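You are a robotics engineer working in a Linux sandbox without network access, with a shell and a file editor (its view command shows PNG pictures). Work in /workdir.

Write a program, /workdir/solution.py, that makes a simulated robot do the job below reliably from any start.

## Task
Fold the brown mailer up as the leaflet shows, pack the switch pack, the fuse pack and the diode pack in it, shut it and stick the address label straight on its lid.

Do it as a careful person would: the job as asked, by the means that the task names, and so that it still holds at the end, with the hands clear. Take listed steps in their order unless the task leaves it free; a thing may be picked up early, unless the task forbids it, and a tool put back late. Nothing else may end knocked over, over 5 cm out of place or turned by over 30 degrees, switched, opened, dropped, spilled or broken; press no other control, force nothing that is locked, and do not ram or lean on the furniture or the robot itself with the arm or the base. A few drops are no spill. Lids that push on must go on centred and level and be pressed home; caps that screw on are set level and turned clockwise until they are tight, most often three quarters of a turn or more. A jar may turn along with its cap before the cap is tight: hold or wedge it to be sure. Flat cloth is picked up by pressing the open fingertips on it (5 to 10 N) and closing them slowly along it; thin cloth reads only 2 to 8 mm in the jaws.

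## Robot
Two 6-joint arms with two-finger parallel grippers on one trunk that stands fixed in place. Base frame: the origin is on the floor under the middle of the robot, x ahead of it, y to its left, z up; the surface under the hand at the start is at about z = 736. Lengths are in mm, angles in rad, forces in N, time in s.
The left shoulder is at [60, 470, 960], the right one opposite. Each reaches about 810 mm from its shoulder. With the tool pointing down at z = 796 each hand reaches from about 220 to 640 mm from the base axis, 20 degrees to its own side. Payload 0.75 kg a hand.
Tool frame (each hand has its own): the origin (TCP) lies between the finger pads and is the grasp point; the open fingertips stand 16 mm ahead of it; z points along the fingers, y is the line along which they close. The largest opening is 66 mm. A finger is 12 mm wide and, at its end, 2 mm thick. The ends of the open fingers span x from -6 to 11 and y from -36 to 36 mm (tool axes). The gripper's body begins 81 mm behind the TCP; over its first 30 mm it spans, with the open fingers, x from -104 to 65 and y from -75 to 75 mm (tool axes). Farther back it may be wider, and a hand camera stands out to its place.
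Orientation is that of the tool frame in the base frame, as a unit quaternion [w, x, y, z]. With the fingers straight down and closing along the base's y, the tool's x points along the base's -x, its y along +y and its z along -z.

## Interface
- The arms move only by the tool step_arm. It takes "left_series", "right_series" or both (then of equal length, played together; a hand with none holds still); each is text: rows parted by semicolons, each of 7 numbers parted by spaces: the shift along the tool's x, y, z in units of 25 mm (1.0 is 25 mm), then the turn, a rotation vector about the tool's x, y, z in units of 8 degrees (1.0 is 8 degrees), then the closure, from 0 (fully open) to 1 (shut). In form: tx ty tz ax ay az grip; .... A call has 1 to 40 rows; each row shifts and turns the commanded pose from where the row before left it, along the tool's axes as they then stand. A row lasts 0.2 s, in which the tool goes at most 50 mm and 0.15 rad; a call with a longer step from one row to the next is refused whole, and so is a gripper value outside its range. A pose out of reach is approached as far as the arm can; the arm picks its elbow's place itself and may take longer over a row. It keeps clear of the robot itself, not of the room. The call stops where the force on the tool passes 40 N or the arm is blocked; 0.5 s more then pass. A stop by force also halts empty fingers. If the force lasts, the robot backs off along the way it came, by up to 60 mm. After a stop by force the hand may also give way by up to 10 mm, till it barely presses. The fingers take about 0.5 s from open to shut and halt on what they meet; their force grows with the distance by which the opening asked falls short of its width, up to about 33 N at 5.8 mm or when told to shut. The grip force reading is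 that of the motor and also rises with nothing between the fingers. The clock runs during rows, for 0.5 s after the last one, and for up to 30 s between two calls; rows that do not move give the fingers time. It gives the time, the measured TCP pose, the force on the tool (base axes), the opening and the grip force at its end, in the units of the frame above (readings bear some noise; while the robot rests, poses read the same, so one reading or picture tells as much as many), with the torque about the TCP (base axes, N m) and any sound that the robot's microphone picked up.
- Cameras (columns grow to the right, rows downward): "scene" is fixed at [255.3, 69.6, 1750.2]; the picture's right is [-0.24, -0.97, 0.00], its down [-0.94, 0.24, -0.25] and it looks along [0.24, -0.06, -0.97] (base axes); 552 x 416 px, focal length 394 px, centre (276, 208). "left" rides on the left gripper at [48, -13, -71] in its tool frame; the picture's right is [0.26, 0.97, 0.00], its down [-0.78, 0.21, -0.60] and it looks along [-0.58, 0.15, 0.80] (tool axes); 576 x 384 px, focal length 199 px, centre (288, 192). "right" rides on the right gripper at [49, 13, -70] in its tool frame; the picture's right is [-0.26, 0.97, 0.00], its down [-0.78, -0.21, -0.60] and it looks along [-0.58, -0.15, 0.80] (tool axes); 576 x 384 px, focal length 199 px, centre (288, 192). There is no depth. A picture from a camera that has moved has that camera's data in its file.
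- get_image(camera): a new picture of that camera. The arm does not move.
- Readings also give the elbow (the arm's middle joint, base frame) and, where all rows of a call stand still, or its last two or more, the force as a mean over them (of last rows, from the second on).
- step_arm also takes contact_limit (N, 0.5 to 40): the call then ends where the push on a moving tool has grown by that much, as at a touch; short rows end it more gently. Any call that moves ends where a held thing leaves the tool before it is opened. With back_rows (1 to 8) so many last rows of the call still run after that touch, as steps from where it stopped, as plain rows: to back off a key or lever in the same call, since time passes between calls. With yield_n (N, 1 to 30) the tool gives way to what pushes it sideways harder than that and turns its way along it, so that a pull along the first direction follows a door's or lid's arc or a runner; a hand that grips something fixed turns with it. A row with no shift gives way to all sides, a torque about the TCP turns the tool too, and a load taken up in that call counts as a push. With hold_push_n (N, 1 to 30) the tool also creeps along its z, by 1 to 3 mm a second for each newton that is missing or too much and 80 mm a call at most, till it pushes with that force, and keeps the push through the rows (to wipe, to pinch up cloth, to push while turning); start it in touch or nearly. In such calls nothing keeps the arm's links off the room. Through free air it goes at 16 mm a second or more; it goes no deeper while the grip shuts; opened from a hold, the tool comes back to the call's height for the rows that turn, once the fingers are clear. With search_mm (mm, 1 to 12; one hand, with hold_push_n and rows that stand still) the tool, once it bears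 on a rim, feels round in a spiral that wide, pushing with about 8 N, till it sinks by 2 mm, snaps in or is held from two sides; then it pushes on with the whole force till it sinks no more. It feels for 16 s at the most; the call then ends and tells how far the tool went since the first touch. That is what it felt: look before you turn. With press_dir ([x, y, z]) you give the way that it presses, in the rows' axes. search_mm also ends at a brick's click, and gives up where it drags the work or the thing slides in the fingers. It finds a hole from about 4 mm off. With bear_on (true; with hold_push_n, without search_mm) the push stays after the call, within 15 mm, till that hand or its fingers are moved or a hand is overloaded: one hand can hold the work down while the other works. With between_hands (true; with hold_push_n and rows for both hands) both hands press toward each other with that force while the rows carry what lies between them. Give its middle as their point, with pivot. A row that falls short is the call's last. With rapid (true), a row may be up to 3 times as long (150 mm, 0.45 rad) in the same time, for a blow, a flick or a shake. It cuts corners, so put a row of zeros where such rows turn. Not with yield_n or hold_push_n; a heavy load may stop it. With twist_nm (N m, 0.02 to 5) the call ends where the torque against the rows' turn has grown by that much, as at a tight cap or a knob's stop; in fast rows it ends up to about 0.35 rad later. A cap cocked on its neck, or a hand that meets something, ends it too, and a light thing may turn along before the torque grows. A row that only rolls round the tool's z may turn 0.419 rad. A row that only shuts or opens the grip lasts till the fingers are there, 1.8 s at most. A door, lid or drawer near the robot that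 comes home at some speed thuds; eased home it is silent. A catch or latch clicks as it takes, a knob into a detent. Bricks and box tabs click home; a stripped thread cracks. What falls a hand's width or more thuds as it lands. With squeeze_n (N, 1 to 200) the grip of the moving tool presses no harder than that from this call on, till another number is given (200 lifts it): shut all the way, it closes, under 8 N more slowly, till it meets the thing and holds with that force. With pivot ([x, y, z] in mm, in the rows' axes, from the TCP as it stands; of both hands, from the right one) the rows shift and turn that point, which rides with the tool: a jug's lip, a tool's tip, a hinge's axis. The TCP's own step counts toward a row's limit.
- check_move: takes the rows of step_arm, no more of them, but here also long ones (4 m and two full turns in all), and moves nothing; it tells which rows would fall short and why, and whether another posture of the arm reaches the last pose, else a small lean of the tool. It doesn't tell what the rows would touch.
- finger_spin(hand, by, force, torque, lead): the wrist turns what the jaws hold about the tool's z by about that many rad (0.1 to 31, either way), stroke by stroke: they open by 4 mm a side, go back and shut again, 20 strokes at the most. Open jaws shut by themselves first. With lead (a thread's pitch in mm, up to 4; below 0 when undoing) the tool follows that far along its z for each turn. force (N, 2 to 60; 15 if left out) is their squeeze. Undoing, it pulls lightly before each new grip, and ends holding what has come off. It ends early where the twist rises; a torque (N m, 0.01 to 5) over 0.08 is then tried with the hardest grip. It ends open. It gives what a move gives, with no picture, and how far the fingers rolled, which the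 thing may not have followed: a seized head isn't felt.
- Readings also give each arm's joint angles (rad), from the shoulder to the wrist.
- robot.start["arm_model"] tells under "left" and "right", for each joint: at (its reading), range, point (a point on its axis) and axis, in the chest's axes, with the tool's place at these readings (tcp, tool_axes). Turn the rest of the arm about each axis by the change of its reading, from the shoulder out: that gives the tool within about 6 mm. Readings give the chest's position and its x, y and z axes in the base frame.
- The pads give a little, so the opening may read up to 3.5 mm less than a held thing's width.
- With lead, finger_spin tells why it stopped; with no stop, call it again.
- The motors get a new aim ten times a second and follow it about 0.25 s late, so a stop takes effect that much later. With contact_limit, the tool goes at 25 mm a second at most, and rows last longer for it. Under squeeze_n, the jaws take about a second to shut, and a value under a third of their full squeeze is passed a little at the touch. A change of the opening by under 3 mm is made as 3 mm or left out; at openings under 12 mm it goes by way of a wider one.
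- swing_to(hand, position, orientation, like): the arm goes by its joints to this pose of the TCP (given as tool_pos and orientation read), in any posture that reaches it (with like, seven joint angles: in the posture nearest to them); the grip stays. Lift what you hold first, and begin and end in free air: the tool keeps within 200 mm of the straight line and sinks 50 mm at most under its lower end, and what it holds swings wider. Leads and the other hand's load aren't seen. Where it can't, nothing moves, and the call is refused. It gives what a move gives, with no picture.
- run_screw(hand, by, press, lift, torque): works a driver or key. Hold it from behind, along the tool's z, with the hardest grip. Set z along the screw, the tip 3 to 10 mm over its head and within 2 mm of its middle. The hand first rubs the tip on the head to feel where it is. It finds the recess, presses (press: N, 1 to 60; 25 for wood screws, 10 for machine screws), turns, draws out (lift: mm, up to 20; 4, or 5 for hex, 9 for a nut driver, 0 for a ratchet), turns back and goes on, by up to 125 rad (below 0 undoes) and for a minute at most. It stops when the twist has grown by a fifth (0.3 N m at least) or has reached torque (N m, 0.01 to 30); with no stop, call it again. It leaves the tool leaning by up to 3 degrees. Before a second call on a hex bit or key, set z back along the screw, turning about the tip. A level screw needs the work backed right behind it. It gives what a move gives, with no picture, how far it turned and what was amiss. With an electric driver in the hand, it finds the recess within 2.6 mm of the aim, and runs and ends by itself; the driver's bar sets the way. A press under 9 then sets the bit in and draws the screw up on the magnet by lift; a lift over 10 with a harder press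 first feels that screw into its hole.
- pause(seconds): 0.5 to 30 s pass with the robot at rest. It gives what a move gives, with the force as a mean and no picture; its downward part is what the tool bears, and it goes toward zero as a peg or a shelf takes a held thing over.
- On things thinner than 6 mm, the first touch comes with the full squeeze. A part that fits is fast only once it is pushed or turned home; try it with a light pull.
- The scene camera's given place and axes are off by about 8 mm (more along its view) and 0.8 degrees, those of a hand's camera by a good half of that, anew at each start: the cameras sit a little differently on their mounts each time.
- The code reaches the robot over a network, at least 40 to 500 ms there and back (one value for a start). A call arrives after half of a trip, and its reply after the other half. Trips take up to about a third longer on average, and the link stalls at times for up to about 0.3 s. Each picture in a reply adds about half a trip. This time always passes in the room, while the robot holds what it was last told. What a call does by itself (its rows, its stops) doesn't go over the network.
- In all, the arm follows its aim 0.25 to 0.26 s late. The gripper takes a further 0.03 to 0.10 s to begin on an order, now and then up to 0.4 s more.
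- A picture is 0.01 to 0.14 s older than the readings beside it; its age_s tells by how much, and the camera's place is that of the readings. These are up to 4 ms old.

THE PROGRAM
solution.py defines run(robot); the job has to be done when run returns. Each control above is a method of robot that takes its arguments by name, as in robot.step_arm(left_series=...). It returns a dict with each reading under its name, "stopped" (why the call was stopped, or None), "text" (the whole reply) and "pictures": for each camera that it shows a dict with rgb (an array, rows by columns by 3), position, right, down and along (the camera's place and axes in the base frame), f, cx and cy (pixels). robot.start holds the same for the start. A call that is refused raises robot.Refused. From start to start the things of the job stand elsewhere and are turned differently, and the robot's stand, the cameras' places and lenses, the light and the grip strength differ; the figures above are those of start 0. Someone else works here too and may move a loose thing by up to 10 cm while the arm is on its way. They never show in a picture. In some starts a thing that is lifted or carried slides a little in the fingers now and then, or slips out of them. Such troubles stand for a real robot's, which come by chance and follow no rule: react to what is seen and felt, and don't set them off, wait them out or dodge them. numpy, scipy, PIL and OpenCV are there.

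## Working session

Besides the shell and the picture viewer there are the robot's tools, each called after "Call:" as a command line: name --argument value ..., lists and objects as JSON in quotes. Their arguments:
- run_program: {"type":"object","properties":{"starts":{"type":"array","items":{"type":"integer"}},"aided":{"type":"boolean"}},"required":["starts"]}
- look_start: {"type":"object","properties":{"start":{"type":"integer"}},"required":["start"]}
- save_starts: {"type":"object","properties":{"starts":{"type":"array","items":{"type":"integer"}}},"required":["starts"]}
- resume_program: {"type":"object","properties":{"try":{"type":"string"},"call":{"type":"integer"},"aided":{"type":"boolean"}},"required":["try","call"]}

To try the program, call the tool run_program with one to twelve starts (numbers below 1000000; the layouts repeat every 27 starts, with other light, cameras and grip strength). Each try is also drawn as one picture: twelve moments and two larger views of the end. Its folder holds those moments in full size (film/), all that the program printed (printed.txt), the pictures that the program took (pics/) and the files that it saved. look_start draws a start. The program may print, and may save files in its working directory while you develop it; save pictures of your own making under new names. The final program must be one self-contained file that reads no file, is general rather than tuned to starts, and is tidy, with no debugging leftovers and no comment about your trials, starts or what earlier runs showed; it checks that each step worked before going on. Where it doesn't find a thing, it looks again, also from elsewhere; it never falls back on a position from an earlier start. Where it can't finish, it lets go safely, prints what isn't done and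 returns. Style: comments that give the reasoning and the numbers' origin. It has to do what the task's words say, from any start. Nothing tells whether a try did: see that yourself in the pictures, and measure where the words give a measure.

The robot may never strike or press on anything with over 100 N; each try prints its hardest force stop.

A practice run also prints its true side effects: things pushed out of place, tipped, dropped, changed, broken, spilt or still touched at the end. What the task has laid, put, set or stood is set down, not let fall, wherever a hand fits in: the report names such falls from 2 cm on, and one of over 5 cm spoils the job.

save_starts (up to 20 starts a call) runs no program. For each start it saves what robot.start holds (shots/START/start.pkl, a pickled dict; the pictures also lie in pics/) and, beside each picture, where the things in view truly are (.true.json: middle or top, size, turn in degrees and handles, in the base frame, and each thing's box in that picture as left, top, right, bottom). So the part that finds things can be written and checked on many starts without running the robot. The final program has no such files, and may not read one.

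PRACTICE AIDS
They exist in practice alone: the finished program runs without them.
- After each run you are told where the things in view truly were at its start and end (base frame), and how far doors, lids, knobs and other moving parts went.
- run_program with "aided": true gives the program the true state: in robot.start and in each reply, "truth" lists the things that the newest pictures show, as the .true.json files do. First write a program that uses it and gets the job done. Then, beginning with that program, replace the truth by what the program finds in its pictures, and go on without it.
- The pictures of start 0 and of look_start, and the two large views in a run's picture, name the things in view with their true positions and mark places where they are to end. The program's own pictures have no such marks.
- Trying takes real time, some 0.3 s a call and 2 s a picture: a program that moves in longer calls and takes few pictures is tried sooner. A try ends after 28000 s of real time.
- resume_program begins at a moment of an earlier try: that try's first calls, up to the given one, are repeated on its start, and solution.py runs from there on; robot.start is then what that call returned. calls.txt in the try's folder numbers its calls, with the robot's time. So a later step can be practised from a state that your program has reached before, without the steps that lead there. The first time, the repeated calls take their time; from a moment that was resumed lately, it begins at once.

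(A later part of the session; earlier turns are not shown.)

```bash
cd /workdir; python3 - <<'EOF'
import sys; sys.path.insert(0,'dev')
from ed import sub
sub('65','''        self.rig.move(*[Path(part.arm).through(part.arm.solve(poses @ hold)) for part, hold in zip(parts, holds)])
''','''        paths = [Path(part.arm) for part in parts]
        for path, hold in zip(paths, holds):
            ahead = unit(np.diff(apply(np.concatenate([track[:1], poses]) @ hold, TIP), axis=0))
            for q, direction in zip(path.arm.solve(poses @ hold), ahead):
                path.through([q], push=DRAGGING_FORCE * (0.9 * direction - Z))
        self.rig.move(*paths)
''')
sub('dev/hooks.py',"e.update(n=s.n,call=k,camera=kw.get('camera'))","e.update(n=s.n,call=k,camera=kw.get('camera'),cmd={a.name:(a.sent,a.q,a.sense,a.push) for a in B.rig.arms},mailer=B.mailer and (B.mailer.pose,B.mailer.angles))")
EOF
cat > dev/x_lag.py <<'EOF'
def main(robot):
    global DRAGGING_FORCE,lying_spots
    b=begin(robot,Handler); rig=b.rig
    for spots,N,d in(([(107,-81,3),(-99,160,3)],11,25),([(107,-81,3),(-99,160,3)],6,-25),([(107,-81,3),(-99,160,3)],18,25),([(0,-90,3),(0,245,3)],11,-25)):
        lying_spots=lambda s:spots; DRAGGING_FORCE=N
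        track=b.mailer.pose@turn(Z,np.linspace(0,d,4))
        try:
            parts,c=b.hold_for(track); b.approach(parts); b.drag(parts,track[:c]); b.look()
        except Setback as e: log(e)
    b.park()
    out=[]
    for k in range(9):
        goals={}
        for a in rig.arms:
            for _ in range(50):
                T=shift([0,0,0])@placed(leaning(*b.random.uniform([0,35,0],[360,90,360],(200,3)).T),TIP,b.random.uniform([280,0,rig.table_z+110],[600,0,rig.table_z+160],(200,3))+Y*b.random.uniform(*((60,250) if a is rig.left else (-420,-200)),(200,1)))
                q=a.solve(T); q=q[(joint_margin(q)>.15)&(abs(q[:,3])<2)]
                o=rig.other(a); q=q[b.clearance(a,q,OPEN,o.balls(*goals.get(o,(o.q,OPEN))))>60]
                if len(q): goals[a]=(q[0],OPEN); break
        b.travel(goals)
        def rec(tag):
            for a in rig.arms: out.append((k,a.name,tag,backward(a.shoulder,a.sent),backward(a.shoulder,a.reported()),a.sense))
        rec('arrive'); rig.pause(2); rec('later')
        keep=[a.lag for a in rig.arms]
        for a in rig.arms: a.lag=0*a.lag
        s=np.array([1,1.5,-1,1,1,1])
        for tag,steps in(('a',[.02,.03,.04]),('b',[.02,0,-.02,-.03,-.04]),('c',[-.044]),('d',[-.03]),('e',[-.02]),('f',[-.01])):
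            rig.move(*[Path(a).through([goals[a][0]+s*v for v in steps]) for a in rig.arms]); rec(tag)
        for a,l in zip(rig.arms,keep): a.lag=l
    pickle.dump(out,open('lag.pkl','wb'))
EOF
./go.sh x_lag 026_start1/state_147
```

```text
148 268s look (376.4,-185.0)/173.9 
152 275s drag ['L@[107,-81,3] az-120 el68 r225', 'R@[-99,160,3] az-150 el68 r225'] -> (376.4,-185.0)/-161.1
152 275s look (376.4,-185.0)/-161.1 
153 277s look (376.4,-185.0)/-161.1 
157 284s drag ['L@[107,-81,3] az-120 el68 r225', 'R@[-99,160,3] az-150 el68 r225'] -> (376.4,-185.0)/173.9
157 284s look (376.4,-185.0)/173.9 
158 286s look (376.4,-185.0)/173.9 
162 293s drag ['L@[107,-81,3] az-120 el68 r225', 'R@[-99,160,3] az-150 el68 r225'] -> (376.4,-185.0)/-161.1
162 293s look (376.4,-185.0)/-161.1 
163 296s look (376.4,-185.0)/-161.1 
167 303s drag ['L@[0,-90,3] az-60 el68 r135', 'R@[0,245,3] az180 el68 r225'] -> (376.4,-185.0)/173.9
167 303s look (376.4,-185.0)/173.9 
```

```bash
cd /workdir; head -2 runs/026_start1/calls.txt; tail -2 runs/026_start1/calls.txt
```

```text
1 3.4 s step_arm
2 3.6 s get_image
146 262.9 s get_image
147 263.1 s get_image
```

Call:
resume_program --try "026_start1" --call 147 --aided true

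```text
start 1: the program crashed; ended at 478 s after 118 calls; force stops 1, the hardest at 41 N; side effects: none; picture: runs/027_start1/film.png
truly, at the start (base frame, mm): brown mailer middle [408.0, -194.0, 744.0], turned -116.0 degrees; switch pack middle [297.0, 167.0, 751.0], turned -8.0 degrees; brown mailer inside top [412.0, -196.0, 746.0], turned -116.0 degrees; fuse pack middle [301.0, -8.0, 751.0], turned -22.0 degrees; diode pack middle [427.0, 106.0, 751.0], turned -116.0 degrees; address label middle [508.0, 169.0, 818.0], turned -57.0 degrees; brown mailer left front ear middle [379.0, -66.0, 744.0], turned to -0.0 degrees (shut 90.0, open 0.0); brown mailer front wall middle [334.0, -158.0, 744.0], turned to 0.0 degrees (shut 90.0, open 0.0); brown mailer right front ear middle [291.0, -251.0, 744.0], turned to -0.0 degrees (shut 90.0, open 0.0); brown mailer left inner wall middle [488.0, -28.0, 744.0], turned to -0.0 degrees (shut 90.0, open 0.0); label feeder middle [558.0, 202.0, 780.0], turned -57.0 degrees; brown mailer left wall top middle [473.0, -59.0, 744.0], turned to -0.0 degrees (shut 90.0, open 0.0); brown mailer right outer wall middle [359.0, -298.0, 744.0], turned to -0.0 degrees (shut 90.0, open 0.0); brown mailer left outer wall middle [458.0, -90.0, 744.0], turned to -0.0 degrees (shut 90.0, open 0.0); brown mailer right wall top middle [344.0, -329.0, 744.0], turned to -0.0 degrees (shut 90.0, open 0.0); brown mailer right inner wall middle [329.0, -360.0, 744.0], turned to -0.0 degrees (shut 90.0, open 0.0)
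truly, at the end (base frame, mm): brown mailer middle [407.0, -168.0, 744.0], turned -179.0 degrees; switch pack middle [297.0, 167.0, 751.0], turned -8.0 degrees; brown mailer inside top [407.0, -172.0, 746.0], turned -179.0 degrees; fuse pack middle [301.0, -8.0, 751.0], turned -22.0 degrees; diode pack middle [427.0, 106.0, 751.0], turned -116.0 degrees; address label middle [508.0, 169.0, 818.0], turned -57.0 degrees; brown mailer right back ear middle [305.0, -251.0, 744.0], turned to 0.1 degrees (shut 90.0, open 0.0); brown mailer right lid wing middle [314.0, -334.0, 744.0], turned to 0.1 degrees (shut 90.0, open 0.0); brown mailer back wall middle [408.0, -251.0, 744.0], turned to -0.0 degrees (shut 90.0, open 0.0); brown mailer lid middle [409.0, -333.0, 744.0], turned to -0.0 degrees (shut 90.0, open 0.0); brown mailer right outer wall middle [292.0, -170.0, 744.0], turned to 0.0 degrees (shut 90.0, open 0.0); brown mailer right wall top middle [257.0, -171.0, 744.0], turned to -0.0 degrees (shut 90.0, open 0.0); brown mailer tuck flap middle [411.0, -410.0, 744.0], turned to 0.0 degrees (shut 90.0, open 0.0); brown mailer right inner wall middle [223.0, -171.0, 744.0], turned to -0.0 degrees (shut 90.0, open 0.0); brown mailer left lid wing middle [504.0, -331.0, 744.0], turned to 0.0 degrees (shut 90.0, open 0.0); brown mailer left back ear middle [511.0, -248.0, 744.0], turned to 0.2 degrees (shut 90.0, open 0.0)
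truly, parts that move: brown mailer left front ear turns from 90 (shut) to 0 (open) degrees: -0 at the start, -0 to 0.1 on the way, 0.1 at the end; brown mailer front wall turns from 90 (shut) to 0 (open) degrees: 0 at the start, 0 to 0 on the way, -0 at the end; brown mailer right front ear turns from 90 (shut) to 0 (open) degrees: -0 at the start, -0 to -0 on the way, 0 at the end; brown mailer left inner wall turns from 90 (shut) to 0 (open) degrees: -0 at the start, -0 to -0 on the way, 0 at the end; brown mailer left wall top turns from 90 (shut) to 0 (open) degrees: -0 at the start, -0 to -0 on the way, -0 at the end; brown mailer right outer wall turns from 90 (shut) to 0 (open) degrees: -0 at the start, -0 to -0 on the way, 0 at the end; brown mailer left outer wall turns from 90 (shut) to 0 (open) degrees: -0 at the start, -0 to -0 on the way, 0 at the end; brown mailer right wall top turns from 90 (shut) to 0 (open) degrees: -0 at the start, -0 to -0 on the way, -0 at the end
test
```

```bash
cd /workdir; cat runs/027_start1/log.txt; python3 - <<'EOF'
import pickle,numpy as np
np.set_printoptions(suppress=True,linewidth=200,precision=0)
o=pickle.load(open('runs/027_start1/lag.pkl','rb')); D={(k,h,t):(c,q,s) for k,h,t,c,q,s in o}
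I=lambda v:' '.join(f'{x:3.0f}' for x in v*1000)
for h in('left','right'):
  for k in range(9):
    l=lambda t:D[k,h,t][0]-D[k,h,t][1]; q=lambda t:D[k,h,t][1]
    print(h[0],' '.join(f'{x:4.1f}' for x in q('a')),'|mid',I((l('a')+l('b'))/2),'|half',I(abs(l('a')-l('b'))/2),'|arr',I((l('arrive')-(l('a')+l('b'))/2)*D[k,h,'arrive'][2]),'|creep',I(q('later')-q('arrive')),'|c',I(q('c')-q('b')))
EOF
```

```text
151 269s look (376.9,-184.8)/173.8 n376 | M[374, -186, 744]/174/0 
157 279s drag ['L@[107,-81,3] az-120 el68 r225', 'R@[-99,160,3] az-150 el68 r225'] -> (376.4,-185.0)/-161.1
158 279s look (390.3,-169.9)/-165.9 n211 | M[387, -171, 744]/-166/0 
162 284s look (390.6,-170.5)/-165.9 n423 | M[387, -171, 744]/-166/0 
170 296s drag ['L@[107,-81,3] az-120 el68 r135', 'R@[-99,160,3] az-150 el68 r225'] -> (390.3,-169.9)/169.1
171 296s look (389.5,-168.7)/170.5 n257 | M[386, -171, 744]/170/0 
175 298s look (389.6,-169.5)/170.5 n426 | M[386, -171, 744]/170/0 
179 305s STOP stopped in row 8 (left hand): the force on the tool passed its limit at 41 N (the readings are from after the stop); the commanded pose is now the mea
179 305s a move was cut short (stopped in row 8 (left hand): the force on the tool passed i)
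183 309s look (395.5,-162.6)/-171.7 n441 | M[393, -164, 744]/-172/0 
191 322s drag ['L@[0,-90,3] az-60 el54 r180', 'R@[0,245,3] az-90 el68 r225'] -> (389.6,-169.5)/153.8
192 322s look (410.1,-167.2)/-179.0 n253 | M[407, -168, 744]/-179/0 
l -0.4  0.7  1.2 -0.0  1.2 -0.6 |mid  -9  -6   3  15 -14 -11 |half   2  18   4   2   3   1 |arr   6  22  10  -0   4   8 |creep  -0   0  -0   0   0  -0 |c  -3  -6   5  -6  -1  -2
l -0.8  0.6  1.4  0.2  1.3  2.7 |mid  -7   5  -4   7  -7 -10 |half   2  16   6   5   5   2 |arr   4  13   1   1  -1   3 |creep   0   0   0   0   0   0 |c  -6  -1  -1  -5   2  -4
l -0.4  0.7  1.2 -0.3  1.0 -1.2 |mid -11  -4  -2  17 -15 -10 |half   4  21  11   4   8   2 |arr   3  20  10   1   5   8 |creep   0   0   0   0   0   0 |c  -4  -5   3  -5  -3  -4
l -0.6  0.5  1.6 -0.2  1.3  0.9 |mid -10   7  -9   8 -12 -10 |half   1  16   8   6   5   0 |arr   4  16   7   1   5  -2 |creep  -0  -0   0  -0  -0  -0 |c  -1  -9   8 -10 -11  -2
l -0.8  0.3  1.9  0.2  1.1  1.1 |mid -10  15  -5   9 -11 -13 |half   2  13   5   6   5   1 |arr   2  16   6   5   1  -1 |creep   0   0   0   0   0   0 |c  -2  -5   3 -10  -5  -1
l -0.7  0.4  1.7  0.1  0.6  1.4 |mid  -8   7  -4  16 -11 -13 |half   5  17  11   0   7   5 |arr   0  20  13  -1  -1  -8 |creep   0   0   0   0   0   0 |c  -6  -6   4  -1   1  -7
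l -0.8  0.4  1.7  0.3  0.8  0.4 |mid  -8  11  -5  19 -13 -20 |half   0  21  11   5   7   4 |arr   5  17   1  -2  13  -1 |creep   0   0   0   0   0   0 |c  -5 -10  10   0 -10 -10
l -1.1  0.6  1.5  0.6  1.2  1.4 |mid  -4   9 -10   8  -6  -6 |half   6  17   5   1   2   5 |arr   2  17  11  -1  11   7 |creep   0   0   0   0   0   0 |c  -8 -12  10  -1  -7  -6
l -0.5  0.8  1.3 -0.7  1.6 -0.4 |mid  -8   2 -10   6  -9  -4 |half   5  18   7   3   6   1 |arr   4  17   0   5   1   0 |creep   0   0   0   0   0   0 |c  -5  -5   1  -2  -0  -6
r  0.3  0.2  2.0  0.1  1.1 -1.7 |mid   5  18 -10  -0  -9  -3 |half   4  14  11   3   7   4 |arr  -3   8   9  -1   1  11 |creep   0   0   0   0   0   0 |c  -8  -8   7  -1  -6  -6
r  0.4  0.7  1.5  0.5  1.6 -0.6 |mid  11   4 -10  -0  -1  -3 |half   3  20  10   2   3   1 |arr   3  22  15   3   8   7 |creep   0   0   0   0   0   0 |c  -3  -9   7  -2  -4  -2
r  0.2  0.8  1.3  0.7  1.0 -0.1 |mid  11   5 -20  -3  -2   1 |half   2  19   6   4   6   2 |arr   6  15   0   8   3  -7 |creep   0   0   0   0   0   0 |c  -1  -4   0 -12  -5  -1
r  0.3  0.4  1.7  0.0  1.0 -0.6 |mid   8   7  -4  -1 -14  -1 |half   2  15   8   5   7   3 |arr   4  14   8   3   5  10 |creep   0   0   0   0   0   0 |c  -6  -5   4  -2  -8  -5
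r  0.9  0.1  2.0 -0.2  0.9  1.9 |mid   0  12  -4   7 -16 -11 |half   3  10   7   1   6   2 |arr   1  16  12   1   7   2 |creep  -1  -0  -0   3   1  -3 |c  -7  -0   1   1  -2  -6
r  0.9  0.5  2.0 -1.0  1.1 -0.6 |mid   5  10  -4  -7 -11   6 |half   1  16  10   6   5   3 |arr  -0   8   1   4  -0  -1 |creep   0   0   0   0   0   0 |c  -2  -5   7  -8  -3  -1
r  0.4  1.0  0.7 -0.1  1.8  1.2 |mid   7  -5  -5  -1  -8  -4 |half   3  26  13   3   8   5 |arr   2  18   1  -0  -2   5 |creep   0   0   0   0   0   0 |c  -3  -9  12  -6 -12  -9
r  0.6  0.7  1.3 -0.0  1.3 -2.2 |mid   5   1  -8   0  -4  -6 |half   2  21  14   2   9   1 |arr   4  21  11   3  11   6 |creep   0   0   0   0   0   0 |c  -6  -8   7  -5  -6  -6
r  0.4  0.4  1.7  0.4  1.3 -2.3 |mid   4   8  -6   2  -3  -7 |half   2  18  11   3   6   1 |arr   6  16   8   3   2   4 |creep  -0  -0   0  -0   0  -0 |c  -4  -4   1  -8   1  -2
```

```bash
cd /workdir; python3 - <<'EOF'
import sys; sys.path.insert(0,'dev')
from util import *
o=pickle.load(open('runs/027_start1/lag.pkl','rb')); D={(k,h,t):(c,q,s) for k,h,t,c,q,s in o}
I=lambda v:' '.join(f'{x:5.1f}' for x in v*1000)
for h,k in(('left',0),('right',2)):
    for t in 'abcdef': print(t,I(D[k,h,t][0]-D[k,h,'b'][0]),'|',I(D[k,h,t][1]-D[k,h,'b'][1]))
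E=entries('027_start1')
for e in E[-7:]: print(e['n'],np.array(e['right_joint angles']).round(4).tolist(),np.array(e['right_tool_pos']).tolist(),np.array(e['right_orientation']).tolist())
# rigid offset of the command frame
for h in('left','right'):
    C=np.array([(D[k,h,'a'][0]+D[k,h,'b'][0])/2 for k in range(9)]); Q=np.array([(D[k,h,'a'][1]+D[k,h,'b'][1])/2 for k in range(9)]); S=SHOULDER[h]
    f=lambda x:(backward(S,shift([400,0,850])@nudge(x[:6])@shift([-400,0,-850])@forward(S,C))-Q-[0,x[6],x[7],0,0,0]).ravel()*1000
    r=optimize.least_squares(f,np.zeros(8)); print(r.x[:3]*1000,r.x[3:6],r.x[6:]*1000,r.fun.reshape(-1,6).std(0))
EOF
```

```text
a  80.0 120.0 -80.0  80.0  80.0  80.0 |  75.1  83.6 -71.5  75.4  73.9  78.1
b   0.0   0.0   0.0   0.0   0.0   0.0 |   0.0   0.0   0.0   0.0   0.0   0.0
c  -4.0  -6.0   4.0  -4.0  -4.0  -4.0 |  -2.7  -6.0   4.8  -6.3  -0.6  -2.3
d  10.0  15.0 -10.0  10.0  10.0  10.0 |   3.8  -5.0   3.2   4.7   2.4  -0.2
e  20.0  30.0 -20.0  20.0  20.0  20.0 |  11.6  -6.4  -5.3  20.6  11.2  12.9
f  30.0  45.0 -30.0  30.0  30.0  30.0 |  23.9   2.2  -9.1  26.5  16.2  21.2
a  80.0 120.0 -80.0  80.0  80.0  80.0 |  76.3  82.6 -67.1  72.3  67.8  76.7
b   0.0   0.0   0.0   0.0   0.0   0.0 |   0.0   0.0   0.0   0.0   0.0   0.0
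c  -4.0  -6.0   4.0  -4.0  -4.0  -4.0 |  -1.5  -4.4   0.3 -11.8  -5.4  -1.4
d  10.0  15.0 -10.0  10.0  10.0  10.0 |   6.9  -5.5   1.2   0.8  -1.9   7.1
e  20.0  30.0 -20.0  20.0  20.0  20.0 |  15.9  -3.8 -11.0  16.4   9.4  15.4
f  30.0  45.0 -30.0  30.0  30.0  30.0 |  26.1  15.0 -28.9  20.2  25.7  32.3
259 [0.398, 0.14, 0.0, 1.946, 0.389, 1.293, -2.374] [328.7, -278.3, 919.6] [-0.085, 0.944, -0.252, -0.195]
260 [0.429, 0.204, 0.0, 1.923, 0.429, 1.332, -2.337] [317.6, -263.0, 908.3] [-0.071, 0.932, -0.261, -0.24]
261 [0.353, 0.119, 0.0, 1.984, 0.356, 1.262, -2.417] [332.4, -298.8, 914.1] [-0.082, 0.948, -0.252, -0.178]
262 [0.349, 0.113, 0.0, 1.986, 0.347, 1.262, -2.419] [333.0, -301.5, 914.8] [-0.08, 0.949, -0.251, -0.175]
263 [0.358, 0.113, 0.0, 1.988, 0.363, 1.267, -2.407] [329.7, -296.8, 915.9] [-0.084, 0.946, -0.255, -0.181]
264 [0.37, 0.117, 0.0, 1.981, 0.372, 1.274, -2.396] [327.6, -291.7, 917.1] [-0.083, 0.945, -0.255, -0.186]
265 [0.38, 0.133, 0.0, 1.967, 0.38, 1.288, -2.386] [326.8, -286.6, 916.2] [-0.082, 0.943, -0.256, -0.196]
[-15.7  -4.5   2.2] [ 1.   1.5 13.8] [-21.2  -3.2] [1.1 3.3 3.  1.8 2.2 2.3]
[  5.7 -12.3 -10.8] [ 5.1 -1.7 10. ] [-13.3  -9.4] [1.9 5.8 3.7 1.9 3.  2.2]
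```

```bash
cd /workdir; python3 - <<'EOF'
import sys; sys.path.insert(0,'dev')
from ed import sub
sub('35','''# Friction and weight leave a joint this far (rad) short of its command, after
# moving backward (first row) or forward (second row).
USUAL_LAG = np.array([[-2, -22, -6, -2, -3, -2], [2, 12, 6, 2, 3, 2]]) / 1000
LAG_SPREAD = np.array([2, 16, 8, 4, 5, 4]) / 1000
''','''# The weights of upper arm, forearm and hand: the joint that carries each, its place along the link, and N.
WEIGHTS = (1, 200, 7.8), (2, 170, 7.4), (5, 80, 8.8)
# A joint sags under its load, and friction, which grows with the load, leaves it short of its command.
SAG, FRICTION, LOAD_FRICTION = 0.002, np.array([2.5, 2, 2, 2.5, 4.5, 2.5]) / 1000, 0.0019  # rad/(N m), rad, rad/(N m)
''')
sub('35','''        self.lag = USUAL_LAG.copy()
''','')
sub('35','''        self.sense, self.push = np.zeros(6), NO_PUSH''','''        self.sense, self.trim, self.push = np.zeros(6), np.zeros(6), NO_PUSH''')
s=open('src/35_arms.py').read()
a=s.index("        tip = apply(frames[-1], TIP)"); b=s.index("class Path")
s=s[:a]+'''        axes = np.array([rotate(frame, axis) for frame, axis in zip(frames, JOINT_AXES)])
        pivots = np.array(frames)[:6, :3, 3]

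        def torques(link, point, force):
            return dot(axes, np.cross(apply(frames[link], point) - pivots, force)) * (np.arange(6) <= link) / 1000

        load = sum(torques(link, place * Z, -weight * Z) for link, place, weight in WEIGHTS)
        lead = (self.sense * (FRICTION + LOAD_FRICTION * abs(load)) - SAG * load + self.trim
                + torques(6, TIP, row.push) / STIFFNESS)
        return forward(self.shoulder, np.clip(row.q - self.zero + lead, MOTOR_LOW, MOTOR_HIGH))


'''+s[b:]
a=s.index("    def resynchronise"); b=s.index("            try:",a)
s=s[:a]+'''    def resynchronise(self):
        """Rows are relative, so the commanded pose has to be known.  A swing to where the tool is sets it."""
        for arm in self.arms:
            arm.restart()
'''+s[b:]
a=s.index("    def settle"); b=s.index("    def view",a)
s=s[:a]+'''    def settle(self, *arms, within=0.8):
        """In free air: correct what friction has left of the last move."""
        for _ in range(6):
            paths = []
            for arm in arms:
                goal, now = arm.q, arm.joints()
                if norm(apply(arm.tool(now), TIP) - apply(arm.tool(goal), TIP)) > within:
                    # Joints within a count of their encoders are left alone.  About half of an error is chance.
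                    off = (goal - now) * (abs(goal - now) > [0.0012, 0.0012, 0.0015, 0.004, 0.003, 0.01])
                    arm.q, arm.trim = goal - off, np.clip(arm.trim + off / 2, -0.02, 0.02)
                    paths.append(Path(arm).through([goal]))
            if not paths:
                return
            self.move(*paths)

'''+s[b:]
s=s.replace("self.resynchronise(reply['stopped'])","self.resynchronise()").replace("""        self.heard = ''
""","""        self.heard = ''
        self.resynchronise()
""").replace('"""Go on from the measured pose, as the robot does after a stop."""','"""Go on from the measured pose."""')
open('src/35_arms.py','w').write(s)
sub('30',"zip((Z, Y, Y, Z, Y, Z), (0","zip(JOINT_AXES, (0")
sub('30',"UPPER_ARM_BEND = 0.19596\n","JOINT_AXES = Z, Y, Y, Z, Y, Z\n")
sub('30',"The lengths and the bend of the upper arm\n# follow","The lengths\n# follow")
sub('60','''                standing[arm] = arm.balls(*goals[arm])
''','''                standing[arm] = arm.balls(*goals[arm])
                arm.trim = arm.trim / 3  # most of it belonged to the old posture
''')
sub('55','key(0, 1.5)','key(0, 3)')
sub('65','shift(6 * Z) @ beside.tool','shift(8 * Z) @ beside.tool')
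sub('65','16.0, 11.0','16.0, 8.0')
# each arm is corrected by what its own camera sees
sub('35','''        self.foot = shift(self.shoulder) @ nudge(errors[12:]) @ shift(-self.shoulder)''','''        self.foot = self.usual_foot = shift(self.shoulder) @ nudge(errors[12:]) @ shift(-self.shoulder)''')
sub('60','''        views = [self.rig.view(arm) for arm in (None, *arms)]
''','''        for arm in self.rig.arms:
            arm.foot = arm.usual_foot
        views = [self.rig.view(arm) for arm in (None, *arms)]
''')
sub('60','''        return fitting
''','''        # What is left of an arm's errors in this posture shows in how far its camera had to give.
        for arm, view in zip(arms, views[1:]):
            arm.foot = view.pose @ inverse(arm.tool() @ arm.mount) @ arm.foot
        return fitting
''')
sub('40','np.repeat([0.002, 0.5], 3), len(views)','np.repeat([0.003, 0.8], 3), len(views)')
sub('dev/aid.py',"n{r} |","n{r} {[(apply(k.tool(),TIP)-apply(k.usual_foot@forward(k.shoulder,k.joints()),TIP)).round(1).tolist() for k in a]} |")
sub('dev/hooks.py',"cmd={a.name:(a.sent,a.q,a.sense,a.push) for a in B.rig.arms},mailer=B.mailer and (B.mailer.pose,B.mailer.angles))","cmd=B and {a.name:(a.sent,a.q,a.sense,a.push,a.zero,a.trim,a.foot,a.mount) for a in B.rig.arms},mailer=B and B.mailer and (B.mailer.pose,B.mailer.angles),true=(s.truth.get('brown mailer'),s.angles()))")
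sub('dev/hooks.py',"class Spy:","B=None\nclass Spy:")
EOF
cat > dev/x_back.py <<'EOF'
def t_pry(s): return [prying(s,'tuck',(-30,0,30)),pressing(s,[(x,y,3) for x in(-45,45) for y in (0,85,140)])]
def t_sw1(s):
    goal={'back wall':55,'lid':25,'tuck':20}
    return [sweeping(s,'tuck',scooping('tuck',spots_on('tuck',48,(-30,0,30)),range(-45,46,15),(32,42)),goal,OPEN,lead=12,rubbing=('tuck',),back_to=.3),pressing(s,[(x,y,3) for x in(-138,-70,0,70,138) for y in (-35,)],[s.bent(goal)])]
def t_pryf(s): return [prying(s,'front wall',(-55,-28,28,55)),pressing(s,[(x,y,3) for x in(-55,0,55) for y in (-15,25)])]
def main(robot):
    b=begin(robot,Handler)
    for name,t in(('tuck',t_pry),('front wall',t_pryf)):
      for k in range(3):
        s=b.shape
        parts=b.engage(t(s),[t_sw1(s.bent({'tuck':17})),t_pryf(s)])
        b.pry(parts); b.look(*b.rig.arms); save(b,'pried')
        if b.mailer.angles[name]>10: break
    parts=b.engage(t_sw1(b.shape)); b.perform(parts); b.look(*b.rig.arms); save(b,'swept')
EOF
python3 - <<'EOF'
import sys; sys.path.insert(0,'dev')
from ed import sub
sub('65','''        task = [pressing(self.shape, lying_spots(self.shape))] * 2
''','''        task = [pressing(self.shape, lying_spots(self.shape))] * 2
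''')
sub('65',"< 5 and 'top' not in name]","< 5 and name.split()[1:2] in (['back'], ['front'], ['wing'], ['inner'], ['outer'])]")
sub('65','[::-3], 170)','[::-3], 240)')
EOF
python3 - <<'EOF'
import gzip,pickle,numpy as np
f='/workdir/runs/024_start1/state_52.gz'; st=pickle.load(gzip.open(f))
for a in st['arms']: a['trim']=np.zeros(6); a['usual_foot']=a['foot']
pickle.dump(st,gzip.open(f,'wb'))
EOF
./go.sh x_back 024_start1/state_52
```

```text
57 137s look (380.0,-180.0)/180.0 
58 142s look (380.0,-180.0)/180.0 
62 149s drag ['L@[107,-81,3] az-90 el68 r225', 'R@[-99,152,3] az-150 el68 r225'] -> (360.0,-180.0)/170.0
62 149s look (360.0,-180.0)/170.0 
63 153s look (360.0,-180.0)/170.0 
63 153s engage ['R@[-30,271,0] az90 el52 r270', 'L@[45,0,3] az-60 el54 r180']
69 166s look (360.0,-180.0)/170.0 tuck18
70 178s look (360.0,-180.0)/170.0 tuck18
70 178s engage ['L@[-28,-114,0] az-75 el52 r270', 'R@[55,25,3] az-90 el68 r135']
76 191s look (360.0,-180.0)/170.0 F18 tuck18
77 199s look (360.0,-180.0)/170.0 F18 tuck18
77 199s engage ['R@[0,262,0] az90 el42 r90', 'L@[70,-35,3] az-60 el68 r225']
82 216s look (360.0,-180.0)/170.0 F18 B25 lid8 tuck18
```

Call:
run_program --starts '[4,5,8]' --aided true

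```text
start 4: the program crashed; ended at 161 s after 94 calls; force stops 0; side effects: none; picture: runs/028_start4/film.png
truly, at the start (base frame, mm): brown mailer middle [550.0, -93.0, 747.0], turned -41.0 degrees; switch pack middle [308.0, 115.0, 753.0], turned 121.0 degrees; brown mailer inside top [552.0, -90.0, 748.0], turned -41.0 degrees; fuse pack middle [647.0, 206.0, 753.0], turned -130.0 degrees; diode pack middle [406.0, 197.0, 753.0], turned -25.0 degrees; address label middle [521.0, 258.0, 821.0], turned -44.0 degrees; brown mailer left front ear middle [419.0, -88.0, 747.0], turned to -0.0 degrees (shut 90.0, open 0.0); brown mailer left wall top middle [436.0, 5.0, 747.0], turned to -0.0 degrees (shut 90.0, open 0.0); brown mailer left inner wall middle [410.0, 27.0, 747.0], turned to -0.0 degrees (shut 90.0, open 0.0); brown mailer left outer wall middle [462.0, -18.0, 747.0], turned to -0.0 degrees (shut 90.0, open 0.0); brown mailer front wall middle [496.0, -155.0, 747.0], turned to 0.0 degrees (shut 90.0, open 0.0); label feeder middle [563.0, 301.0, 783.0], turned -44.0 degrees; brown mailer left back ear middle [525.0, 36.0, 747.0], turned to 0.0 degrees (shut 90.0, open 0.0); brown mailer right front ear middle [574.0, -221.0, 747.0], turned to -0.0 degrees (shut 90.0, open 0.0); brown mailer back wall middle [604.0, -30.0, 747.0], turned to -0.0 degrees (shut 90.0, open 0.0); brown mailer left lid wing middle [584.0, 94.0, 747.0], turned to 0.0 degrees (shut 90.0, open 0.0)
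truly, at the end (base frame, mm): brown mailer middle [560.0, -23.0, 747.0], turned -160.0 degrees; switch pack middle [308.0, 115.0, 753.0], turned 121.0 degrees; brown mailer inside top [562.0, -27.0, 748.0], turned -160.0 degrees; fuse pack middle [647.0, 206.0, 753.0], turned -130.0 degrees; diode pack middle [406.0, 197.0, 753.0], turned -25.0 degrees; brown mailer left front ear middle [628.0, 89.0, 747.0], turned to -0.0 degrees (shut 90.0, open 0.0); brown mailer right back ear middle [492.0, -135.0, 747.0], turned to 0.0 degrees (shut 90.0, open 0.0); brown mailer right outer wall middle [452.0, -63.0, 747.0], turned to 0.0 degrees (shut 90.0, open 0.0); brown mailer right wall top middle [419.0, -75.0, 747.0], turned to -0.0 degrees (shut 90.0, open 0.0); brown mailer right lid wing middle [527.0, -210.0, 747.0], turned to 0.0 degrees (shut 90.0, open 0.0); brown mailer left outer wall middle [668.0, 16.0, 747.0], turned to 0.0 degrees (shut 90.0, open 0.0); brown mailer right inner wall middle [388.0, -86.0, 747.0], turned to 0.0 degrees (shut 90.0, open 0.0); brown mailer front wall middle [532.0, 54.0, 747.0], turned to -0.0 degrees (shut 90.0, open 0.0); brown mailer left wall top middle [701.0, 28.0, 747.0], turned to -0.0 degrees (shut 90.0, open 0.0); brown mailer back wall middle [589.0, -101.0, 747.0], turned to -0.0 degrees (shut 90.0, open 0.0); brown mailer left inner wall middle [733.0, 40.0, 747.0], turned to 0.0 degrees (shut 90.0, open 0.0)
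truly, parts that move: brown mailer left front ear turns from 90 (shut) to 0 (open) degrees: -0 at the start, -0 to -0 on the way, -0 at the end; brown mailer left wall top turns from 90 (shut) to 0 (open) degrees: -0 at the start, -0 to -0 on the way, -0 at the end; brown mailer left inner wall turns from 90 (shut) to 0 (open) degrees: -0 at the start, -0 to -0 on the way, 0 at the end; brown mailer left outer wall turns from 90 (shut) to 0 (open) degrees: -0 at the start, -0 to -0 on the way, 0 at the end; brown mailer front wall turns from 90 (shut) to 0 (open) degrees: 0 at the start, 0 to 0 on the way, -0 at the end; brown mailer left back ear turns from 90 (shut) to 0 (open) degrees: 0 at the start, 0 to 0 on the way, 0 at the end; brown mailer right front ear turns from 90 (shut) to 0 (open) degrees: -0 at the start, -0 to -0 on the way, 0 at the end; brown mailer back wall turns from 90 (shut) to 0 (open) degrees: -0 at the start, -0 to -0 on the way, -0 at the end
test

start 5: the program crashed; ended at 358 s after 242 calls; force stops 0; side effects: none; picture: runs/028_start5/film.png
truly, at the start (base frame, mm): brown mailer middle [483.0, -221.0, 749.0], turned -131.0 degrees; switch pack middle [357.0, 49.0, 756.0], turned 148.0 degrees; brown mailer inside top [486.0, -223.0, 751.0], turned -131.0 degrees; fuse pack middle [453.0, 124.0, 756.0], turned 171.0 degrees; diode pack middle [320.0, 213.0, 756.0], turned -158.0 degrees; address label middle [577.0, 152.0, 823.0], turned -78.0 degrees; brown mailer right front ear middle [355.0, -245.0, 749.0], turned to -0.0 degrees (shut 90.0, open 0.0); brown mailer front wall middle [421.0, -167.0, 749.0], turned to 0.0 degrees (shut 90.0, open 0.0); brown mailer right outer wall middle [408.0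, -308.0, 749.0], turned to -0.0 degrees (shut 90.0, open 0.0); brown mailer right wall top middle [386.0, -334.0, 749.0], turned to -0.0 degrees (shut 90.0, open 0.0); brown mailer right inner wall middle [364.0, -360.0, 749.0], turned to -0.0 degrees (shut 90.0, open 0.0); brown mailer left front ear middle [488.0, -90.0, 749.0], turned to -0.0 degrees (shut 90.0, open 0.0); brown mailer right back ear middle [478.0, -352.0, 749.0], turned to 0.0 degrees (shut 90.0, open 0.0); brown mailer back wall middle [546.0, -275.0, 749.0], turned to -0.0 degrees (shut 90.0, open 0.0); brown mailer left outer wall middle [558.0, -133.0, 749.0], turned to -0.0 degrees (shut 90.0, open 0.0); brown mailer left wall top middle [581.0, -107.0, 749.0], turned to -0.0 degrees (shut 90.0, open 0.0)
truly, at the end (base frame, mm): brown mailer middle [466.0, -72.0, 749.0], turned -151.0 degrees; brown mailer inside top [468.0, -76.0, 751.0], turned -151.0 degrees; fuse pack middle [453.0, 124.0, 756.0], turned 171.0 degrees; diode pack middle [320.0, 213.0, 756.0], turned -158.0 degrees; address label middle [577.0, 152.0, 823.0], turned -78.0 degrees; brown mailer right front ear middle [337.0, -51.0, 749.0], turned to 0.0 degrees (shut 90.0, open 0.0); brown mailer right outer wall middle [366.0, -128.0, 749.0], turned to 0.0 degrees (shut 90.0, open 0.0); brown mailer front wall middle [426.0, 0.0, 749.0], turned to 0.0 degrees (shut 90.0, open 0.0); brown mailer right wall top middle [335.0, -145.0, 749.0], turned to -0.0 degrees (shut 90.0, open 0.0); brown mailer right inner wall middle [306.0, -161.0, 749.0], turned to 0.0 degrees (shut 90.0, open 0.0); brown mailer tuck flap middle [584.0, -284.0, 749.0], turned to -0.0 degrees (shut 90.0, open 0.0); brown mailer right back ear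 middle [416.0, -193.0, 749.0], turned to 0.1 degrees (shut 90.0, open 0.0); brown mailer back wall middle [507.0, -145.0, 749.0], turned to -0.0 degrees (shut 90.0, open 0.0); brown mailer lid middle [546.0, -216.0, 749.0], turned to 0.0 degrees (shut 90.0, open 0.0); brown mailer left lid wing middle [629.0, -170.0, 749.0], turned to 0.0 degrees (shut 90.0, open 0.0); brown mailer left front ear middle [517.0, 49.0, 749.0], turned to 0.1 degrees (shut 90.0, open 0.0)
truly, parts that move: brown mailer right front ear turns from 90 (shut) to 0 (open) degrees: -0 at the start, -0 to -0 on the way, 0 at the end; brown mailer front wall turns from 90 (shut) to 0 (open) degrees: 0 at the start, 0 to 0 on the way, 0 at the end; brown mailer right outer wall turns from 90 (shut) to 0 (open) degrees: -0 at the start, -0 to 0.1 on the way, 0 at the end; brown mailer right wall top turns from 90 (shut) to 0 (open) degrees: -0 at the start, -0.1 to -0 on the way, -0 at the end; brown mailer right inner wall turns from 90 (shut) to 0 (open) degrees: -0 at the start, -0 to -0 on the way, 0 at the end; brown mailer left front ear turns from 90 (shut) to 0 (open) degrees: -0 at the start, -0 to 0.1 on the way, 0.1 at the end; brown mailer right back ear turns from 90 (shut) to 0 (open) degrees: 0 at the start, 0 to 0.1 on the way, 0.1 at the end; brown mailer back wall turns from 90 (shut) to 0 (open) degrees: -0 at the start, -0 to 0.1 on the way, -0 at the end
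test

start 8: the program crashed; ended at 256 s after 162 calls; force stops 0; side effects: none; picture: runs/028_start8/film.png
truly, at the start (base frame, mm): brown mailer middle [460.0, -242.0, 746.0], turned 3.0 degrees; switch pack middle [305.0, 65.0, 753.0], turned 39.0 degrees; brown mailer inside top [460.0, -238.0, 748.0], turned 3.0 degrees; fuse pack middle [399.0, 77.0, 753.0], turned 27.0 degrees; diode pack middle [413.0, 158.0, 753.0], turned 112.0 degrees; address label middle [541.0, 6.0, 820.0], turned -60.0 degrees; brown mailer left outer wall middle [346.0, -249.0, 746.0], turned to -0.0 degrees (shut 90.0, open 0.0); brown mailer left wall top middle [311.0, -251.0, 746.0], turned to -0.0 degrees (shut 90.0, open 0.0); brown mailer left back ear middle [353.0, -167.0, 746.0], turned to 0.0 degrees (shut 90.0, open 0.0); brown mailer tuck flap middle [446.0, -1.0, 746.0], turned to -0.0 degrees (shut 90.0, open 0.0); brown mailer left inner wall middle [277.0, -253.0, 746.0], turned to -0.0 degrees (shut 90.0, open 0.0); brown mailer left front ear middle [363.0, -330.0, 746.0], turned to -0.0 degrees (shut 90.0, open 0.0); brown mailer back wall middle [456.0, -159.0, 746.0], turned to -0.0 degrees (shut 90.0, open 0.0); brown mailer left lid wing middle [356.0, -84.0, 746.0], turned to 0.0 degrees (shut 90.0, open 0.0); brown mailer front wall middle [465.0, -325.0, 746.0], turned to 0.0 degrees (shut 90.0, open 0.0); brown mailer lid middle [451.0, -78.0, 746.0], turned to -0.0 degrees (shut 90.0, open 0.0)
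truly, at the end (base frame, mm): brown mailer middle [497.0, -301.0, 746.0], turned 60.0 degrees; switch pack middle [305.0, 65.0, 753.0], turned 39.0 degrees; brown mailer inside top [493.0, -299.0, 748.0], turned 60.0 degrees; fuse pack middle [399.0, 77.0, 753.0], turned 27.0 degrees; diode pack middle [413.0, 158.0, 753.0], turned 112.0 degrees; address label middle [541.0, 6.0, 820.0], turned -60.0 degrees; brown mailer right lid wing middle [403.0, -136.0, 746.0], turned to -0.0 degrees (shut 90.0, open 0.0); brown mailer left inner wall middle [404.0, -460.0, 746.0], turned to 0.1 degrees (shut 90.0, open 0.0); brown mailer left wall top middle [421.0, -431.0, 746.0], turned to -0.1 degrees (shut 90.0, open 0.0); brown mailer left outer wall middle [439.0, -400.0, 746.0], turned to 0.0 degrees (shut 90.0, open 0.0); brown mailer right back ear middle [478.0, -171.0, 746.0], turned to 0.1 degrees (shut 90.0, open 0.0); brown mailer lid middle [355.0, -218.0, 746.0], turned to 0.0 degrees (shut 90.0, open 0.0); brown mailer left front ear middle [516.0, -431.0, 746.0], turned to 0.0 degrees (shut 90.0, open 0.0); brown mailer tuck flap middle [288.0, -179.0, 746.0], turned to 0.1 degrees (shut 90.0, open 0.0); brown mailer left back ear middle [375.0, -349.0, 746.0], turned to 0.1 degrees (shut 90.0, open 0.0); brown mailer back wall middle [425.0, -259.0, 746.0], turned to -0.0 degrees (shut 90.0, open 0.0)
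truly, parts that move: brown mailer left outer wall turns from 90 (shut) to 0 (open) degrees: -0 at the start, -0 to -0 on the way, 0 at the end; brown mailer left wall top turns from 90 (shut) to 0 (open) degrees: -0 at the start, -0.1 to 0.1 on the way, -0.1 at the end; brown mailer left back ear turns from 90 (shut) to 0 (open) degrees: 0 at the start, 0 to 0.1 on the way, 0.1 at the end; brown mailer tuck flap turns from 90 (shut) to 0 (open) degrees: -0 at the start, -0 to 1 on the way, 0.1 at the end; brown mailer left inner wall turns from 90 (shut) to 0 (open) degrees: -0 at the start, -0 to 0.1 on the way, 0.1 at the end; brown mailer left front ear turns from 90 (shut) to 0 (open) degrees: -0 at the start, -0 to -0 on the way, 0 at the end; brown mailer back wall turns from 90 (shut) to 0 (open) degrees: -0 at the start, -0 to 0.1 on the way, -0 at the end; brown mailer left lid wing turns from 90 (shut) to 0 (open) degrees: 0 at the start, 0 to 0 on the way, 0 at the end
test
```

```bash
cd /workdir; for s in 4 5 8; do echo == $s; grep -v SAVED runs/028_start$s/log.txt | cut -c1-170 | head -34; done
```

```text
== 4
51 106s scatter 0.5351138455490476 (552.0,-88.9)/-40.2 744.8230918458878 M[550, -93, 747]/-41/0 
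55 115s look (551.9,-89.3)/-40.2 n449 [[-0.4, 0.4, -0.1], [0.5, -0.4, 0.7]] | M[550, -93, 747]/-41/0 
63 130s drag ['L@[-184,0,3] az-120 el54 r135', 'R@[184,0,3] az-120 el54 r180'] -> (600.0,-60.0)/-100.0
66 130s look (589.4,-61.6)/-94.6 n471 [[0.1, 0.7, -0.3], [-0.3, -0.8, 0.5]] | M[587, -65, 747]/-95/0 
70 135s look (589.3,-61.7)/-94.6 n472 [[-0.3, 0.1, -0.1], [0.1, -0.1, -0.1]] | M[587, -65, 747]/-95/0 
77 147s drag ['L@[-107,-81,3] az-90 el54 r180', 'R@[107,81,3] az-60 el54 r180'] -> (580.0,-20.0)/-150.0
80 147s look (574.7,-27.3)/-144.6 n503 [[-0.5, 0.3, -0.1], [0.3, -0.3, 0.2]] | M[573, -31, 747]/-145/0 
84 151s look (574.8,-27.6)/-144.5 n513 [[-0.2, 0.2, -0.1], [0.0, -0.2, 0.1]] | M[573, -31, 747]/-145/0 
91 161s drag ['L@[-107,-81,3] az-60 el54 r180', 'R@[107,81,3] az-0 el68 r180'] -> (560.0,-20.0)/-160.0
94 161s look (562.1,-19.6)/-159.4 n522 [[-0.0, 0.1, 0.1], [-0.0, -0.1, -0.0]] | M[560, -23, 747]/-160/0 
94 161s Traceback (most recent call last):
  File "solution.py", line 1562, in run
    try: main(robot)
         ~~~~^^^^^^^
  File "solution.py", line 1575, in main
    parts=b.engage(t(s),[t_sw1(s.bent({'tuck':17})),t_pryf(s)])
  File "solution.py", line 1537, in g
    r=f(self,*a,**k); t=show(self,r,*a,**k)
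  File "solution.py", line 1408, in engage
    self.slide(track)
    ~~~~~~~~~~^^^^^^^
  File "solution.py", line 1433, in slide
    parts, count = self.hold_for(track)
                   ~~~~~~~~~~~~~^^^^^^^
  File "solution.py", line 1446, in hold_for
    raise Setback('the arms find no hold to slide the mailer by')
<run_path>.Setback: the arms find no hold to slide the mailer by

== 5
52 107s scatter 0.5350179524633218 (481.2,-225.1)/-131.2 747.3419903669578 M[483, -221, 749]/-131/0 
56 118s look (480.9,-225.0)/-131.2 n441 [[0.1, -0.3, -0.2], [-0.1, 0.2, 0.1]] | M[483, -221, 749]/-131/0 
63 129s drag ['L@[-107,-81,3] az-90 el54 r270', 'R@[107,81,3] az150 el68 r225'] -> (400.0,-160.0)/-130.0
66 129s look (405.6,-168.6)/-130.9 n431 [[0.0, -0.1, -0.2], [-0.0, 0.0, 0.5]] | M[407, -165, 749]/-130/0 
70 139s look (405.9,-168.5)/-130.9 n394 [[-0.0, 0.0, -0.1], [0.0, -0.0, -0.0]] | M[407, -165, 749]/-130/0 
76 148s drag ['L@[-107,-81,3] az-120 el68 r135', 'R@[99,152,3] az150 el68 r135'] -> (360.0,-160.0)/-120.0
79 148s look (362.9,-158.0)/-119.4 n385 [[-0.1, -0.1, -0.3], [0.0, 0.0, -0.2]] | M[364, -155, 749]/-119/0 
84 160s look (362.6,-158.1)/-119.3 n499 [[-0.0, -0.0, -0.2], [0.0, -0.0, -0.0]] | M[364, -155, 749]/-119/0 
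84 160s engage ['R@[0,271,0] az45 el52 r270', 'L@[-45,0,3] az-120 el54 r180']
101 180s look (359.2,-156.0)/-120.3 n516 [[0.1, -0.2, -0.3], [-0.2, 0.1, -0.7]] | M[361, -152, 749]/-120/0 
105 183s look (359.0,-155.4)/-120.3 n475 [[-0.2, -0.0, -0.3], [0.1, -0.1, 0.2]] | M[361, -152, 749]/-120/0 
105 183s engage ['R@[0,271,0] az45 el52 r270', 'L@[-45,0,3] az-120 el54 r180']
121 202s look (354.1,-154.0)/-121.9 n513 [[0.1, -0.1, -0.2], [-0.2, 0.0, -0.4]] | M[356, -151, 749]/-121/0 
125 204s look (354.0,-153.8)/-121.9 n487 [[-0.2, -0.0, 0.1], [-0.0, -0.2, 0.2]] | M[356, -151, 749]/-121/0 
125 204s engage ['R@[0,271,0] az45 el52 r270', 'L@[-45,0,3] az-120 el54 r180']
142 224s look (350.9,-152.9)/-123.3 n505 [[0.4, -0.3, 0.1], [-0.4, 0.3, -0.2]] | M[352, -150, 749]/-123/0 
147 242s look (350.8,-153.0)/-123.4 n371 [[0.4, 0.2, 0.1], [-0.4, -0.1, -0.0]] | M[352, -150, 749]/-123/0 
152 252s drag ['L@[-107,-81,3] az-60 el68 r135', 'R@[107,81,3] az180 el68 r135'] -> (460.0,-80.0)/-150.0
155 252s look (445.2,-81.8)/-146.0 n429 [[0.2, -0.3, -0.1], [-0.1, 0.4, 0.2]] | M[446, -78, 749]/-145/0 
160 259s look (444.8,-82.2)/-145.7 n390 [[0.2, -0.5, -0.1], [-0.6, 0.2, 0.2]] | M[446, -78, 749]/-145/0 
167 269s drag ['L@[107,-81,3] az-90 el68 r225', 'R@[-99,152,3] az-0 el68 r225'] -> (460.0,-80.0)/-150.0
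170 269s look (465.0,-79.1)/-151.2 n408 [[0.4, -0.1, -0.4], [-0.5, -0.2, -0.0]] | M[465, -74, 749]/-151/0 
175 275s look (465.1,-78.7)/-151.3 n538 [[0.3, -0.1, -0.2], [-0.3, 0.1, 0.1]] | M[465, -74, 749]/-151/0 
175 275s engage ['L@[-28,-114,0] az-105 el52 r270', 'R@[55,-15,3] az30 el68 r225']
191 294s look (465.0,-78.7)/-151.3 n564 [[0.2, -0.2, -0.0], [-0.3, 0.2, -0.0]] | M[465, -75, 749]/-151/0 
195 296s look (465.3,-78.6)/-151.3 n535 [[0.2, -0.1, 0.0], [-0.2, -0.0, 0.1]] | M[465, -75, 749]/-151/0 
195 296s engage ['L@[-28,-114,0] az-105 el52 r270', 'R@[55,-15,3] az30 el68 r225']
208 312s look (465.5,-78.2)/-151.4 n566 [[0.1, -0.1, 0.0], [-0.1, 0.1, 0.2]] | M[466, -74, 749]/-151/0 
212 314s look (465.5,-78.3)/-151.4 n535 [[0.2, -0.2, -0.3], [-0.3, 0.2, -0.0]] | M[466, -74, 749]/-151/0 
212 314s engage ['L@[-28,-114,0] az-105 el52 r270', 'R@[55,-15,3] az30 el68 r225']
225 330s look (466.3,-77.4)/-151.5 n561 [[0.1, -0.1, -0.2], [-0.2, -0.0, -0.1]] | M[467, -73, 749]/-151/0 
229 336s look (465.9,-78.3)/-151.5 n471 [[0.2, 0.6, -0.6], [-0.2, -0.9, -0.1]] | M[467, -73, 749]/-151/0 
229 336s engage ['R@[-30,262,0] az45 el42 r90', 'L@[70,-35,3] az-90 el68 r135']
242 357s look (466.0,-77.1)/-151.6 n510 [[-0.2, -0.6, -0.2], [0.1, 0.5, -0.5]] | M[466, -72, 749]/-151/0 
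== 8
52 111s scatter 0.9706148201041732 (461.1,-241.2)/3.6 745.3298824273058 M[460, -242, 746]/3/0 
56 119s look (461.0,-241.0)/3.7 n409 [[-0.1, -0.1, -0.1], [0.1, 0.1, 0.0]] | M[460, -242, 746]/3/0 
56 119s engage ['L@[30,271,0] az90 el52 r270', 'R@[-45,0,3] az30 el68 r135']
72 140s look (461.1,-242.1)/3.2 n445 [[0.1, -0.0, -0.2], [-0.1, 0.0, 0.1]] | M[460, -244, 746]/3/0 
76 143s look (461.1,-242.0)/3.2 n421 [[0.1, 0.1, 0.1], [0.0, 0.1, -0.0]] | M[460, -244, 746]/3/0 
76 143s engage ['L@[0,271,0] az90 el52 r270', 'R@[-45,0,3] az30 el68 r135']
91 163s look (461.2,-242.1)/3.3 n459 [[-0.1, -0.2, 0.1], [0.1, 0.2, 0.0]] | M[460, -244, 746]/3/0 
95 166s look (460.9,-242.4)/3.3 n425 [[0.2, 0.0, 0.1], [-0.1, 0.1, 0.2]] | M[460, -244, 746]/3/0 
95 166s engage ['L@[0,271,0] az90 el52 r270', 'R@[-45,0,3] az30 el68 r135']
110 186s look (461.0,-242.2)/3.3 n451 [[0.1, -0.1, 0.0], [-0.0, 0.1, 0.2]] | M[460, -244, 746]/3/0 
114 200s look (461.4,-243.0)/3.3 n473 [[-0.1, -0.0, -0.2], [0.1, 0.0, 0.7]] | M[460, -244, 746]/3/0 
121 212s drag ['L@[-99,152,3] az90 el54 r225', 'R@[107,-81,3] az180 el68 r135'] -> (460.0,-260.0)/30.0
124 212s look (456.0,-259.6)/28.6 n492 [[-0.4, 0.1, -0.0], [0.2, -0.1, 0.3]] | M[455, -260, 746]/28/0 
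128 218s look (455.6,-259.5)/28.4 n469 [[-0.0, -0.1, 0.1], [-0.1, 0.1, 0.0]] | M[455, -260, 746]/28/0 
135 229s drag ['L@[99,152,3] az90 el54 r135', 'R@[-107,-81,3] az-30 el68 r225'] -> (480.0,-280.0)/40.0
138 229s look (476.4,-281.7)/40.9 n525 [[0.1, 0.1, 0.1], [-0.3, -0.2, 0.1]] | M[475, -283, 746]/41/0 
142 233s look (476.4,-281.9)/40.9 n547 [[0.1, 0.2, -0.5], [-0.2, -0.1, 0.1]] | M[475, -283, 746]/41/0 
147 242s drag ['L@[99,152,3] az60 el43 r135', 'R@[-115,0,3] az-30 el68 r225'] -> (500.0,-300.0)/50.0
150 242s look (498.1,-291.4)/49.5 n516 [[-0.2, 0.2, -0.4], [0.0, -0.2, 0.4]] | M[497, -293, 746]/49/0 
154 246s look (498.2,-291.5)/49.5 n503 [[-0.1, 0.2, -0.4], [-0.1, -0.2, 0.3]] | M[497, -293, 746]/49/0 
159 255s drag ['L@[99,152,3] az60 el54 r90', 'R@[-184,0,3] az-60 el68 r225'] -> (500.0,-300.0)/60.0
162 255s look (498.1,-299.4)/60.1 n487 [[-0.1, 0.2, -0.4], [0.0, -0.2, 0.7]] | M[497, -301, 746]/60/0 
162 255s Traceback (most recent call last):
  File "solution.py", line 1562, in run
    try: main(robot)
         ~~~~^^^^^^^
  File "solution.py", line 1575, in main
    parts=b.engage(t(s),[t_sw1(s.bent({'tuck':17})),t_pryf(s)])
  File "solution.py", line 1537, in g
    r=f(self,*a,**k); t=show(self,r,*a,**k)
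  File "solution.py", line 1408, in engage
    self.slide(track)
    ~~~~~~~~~~^^^^^^^
  File "solution.py", line 1433, in slide
```

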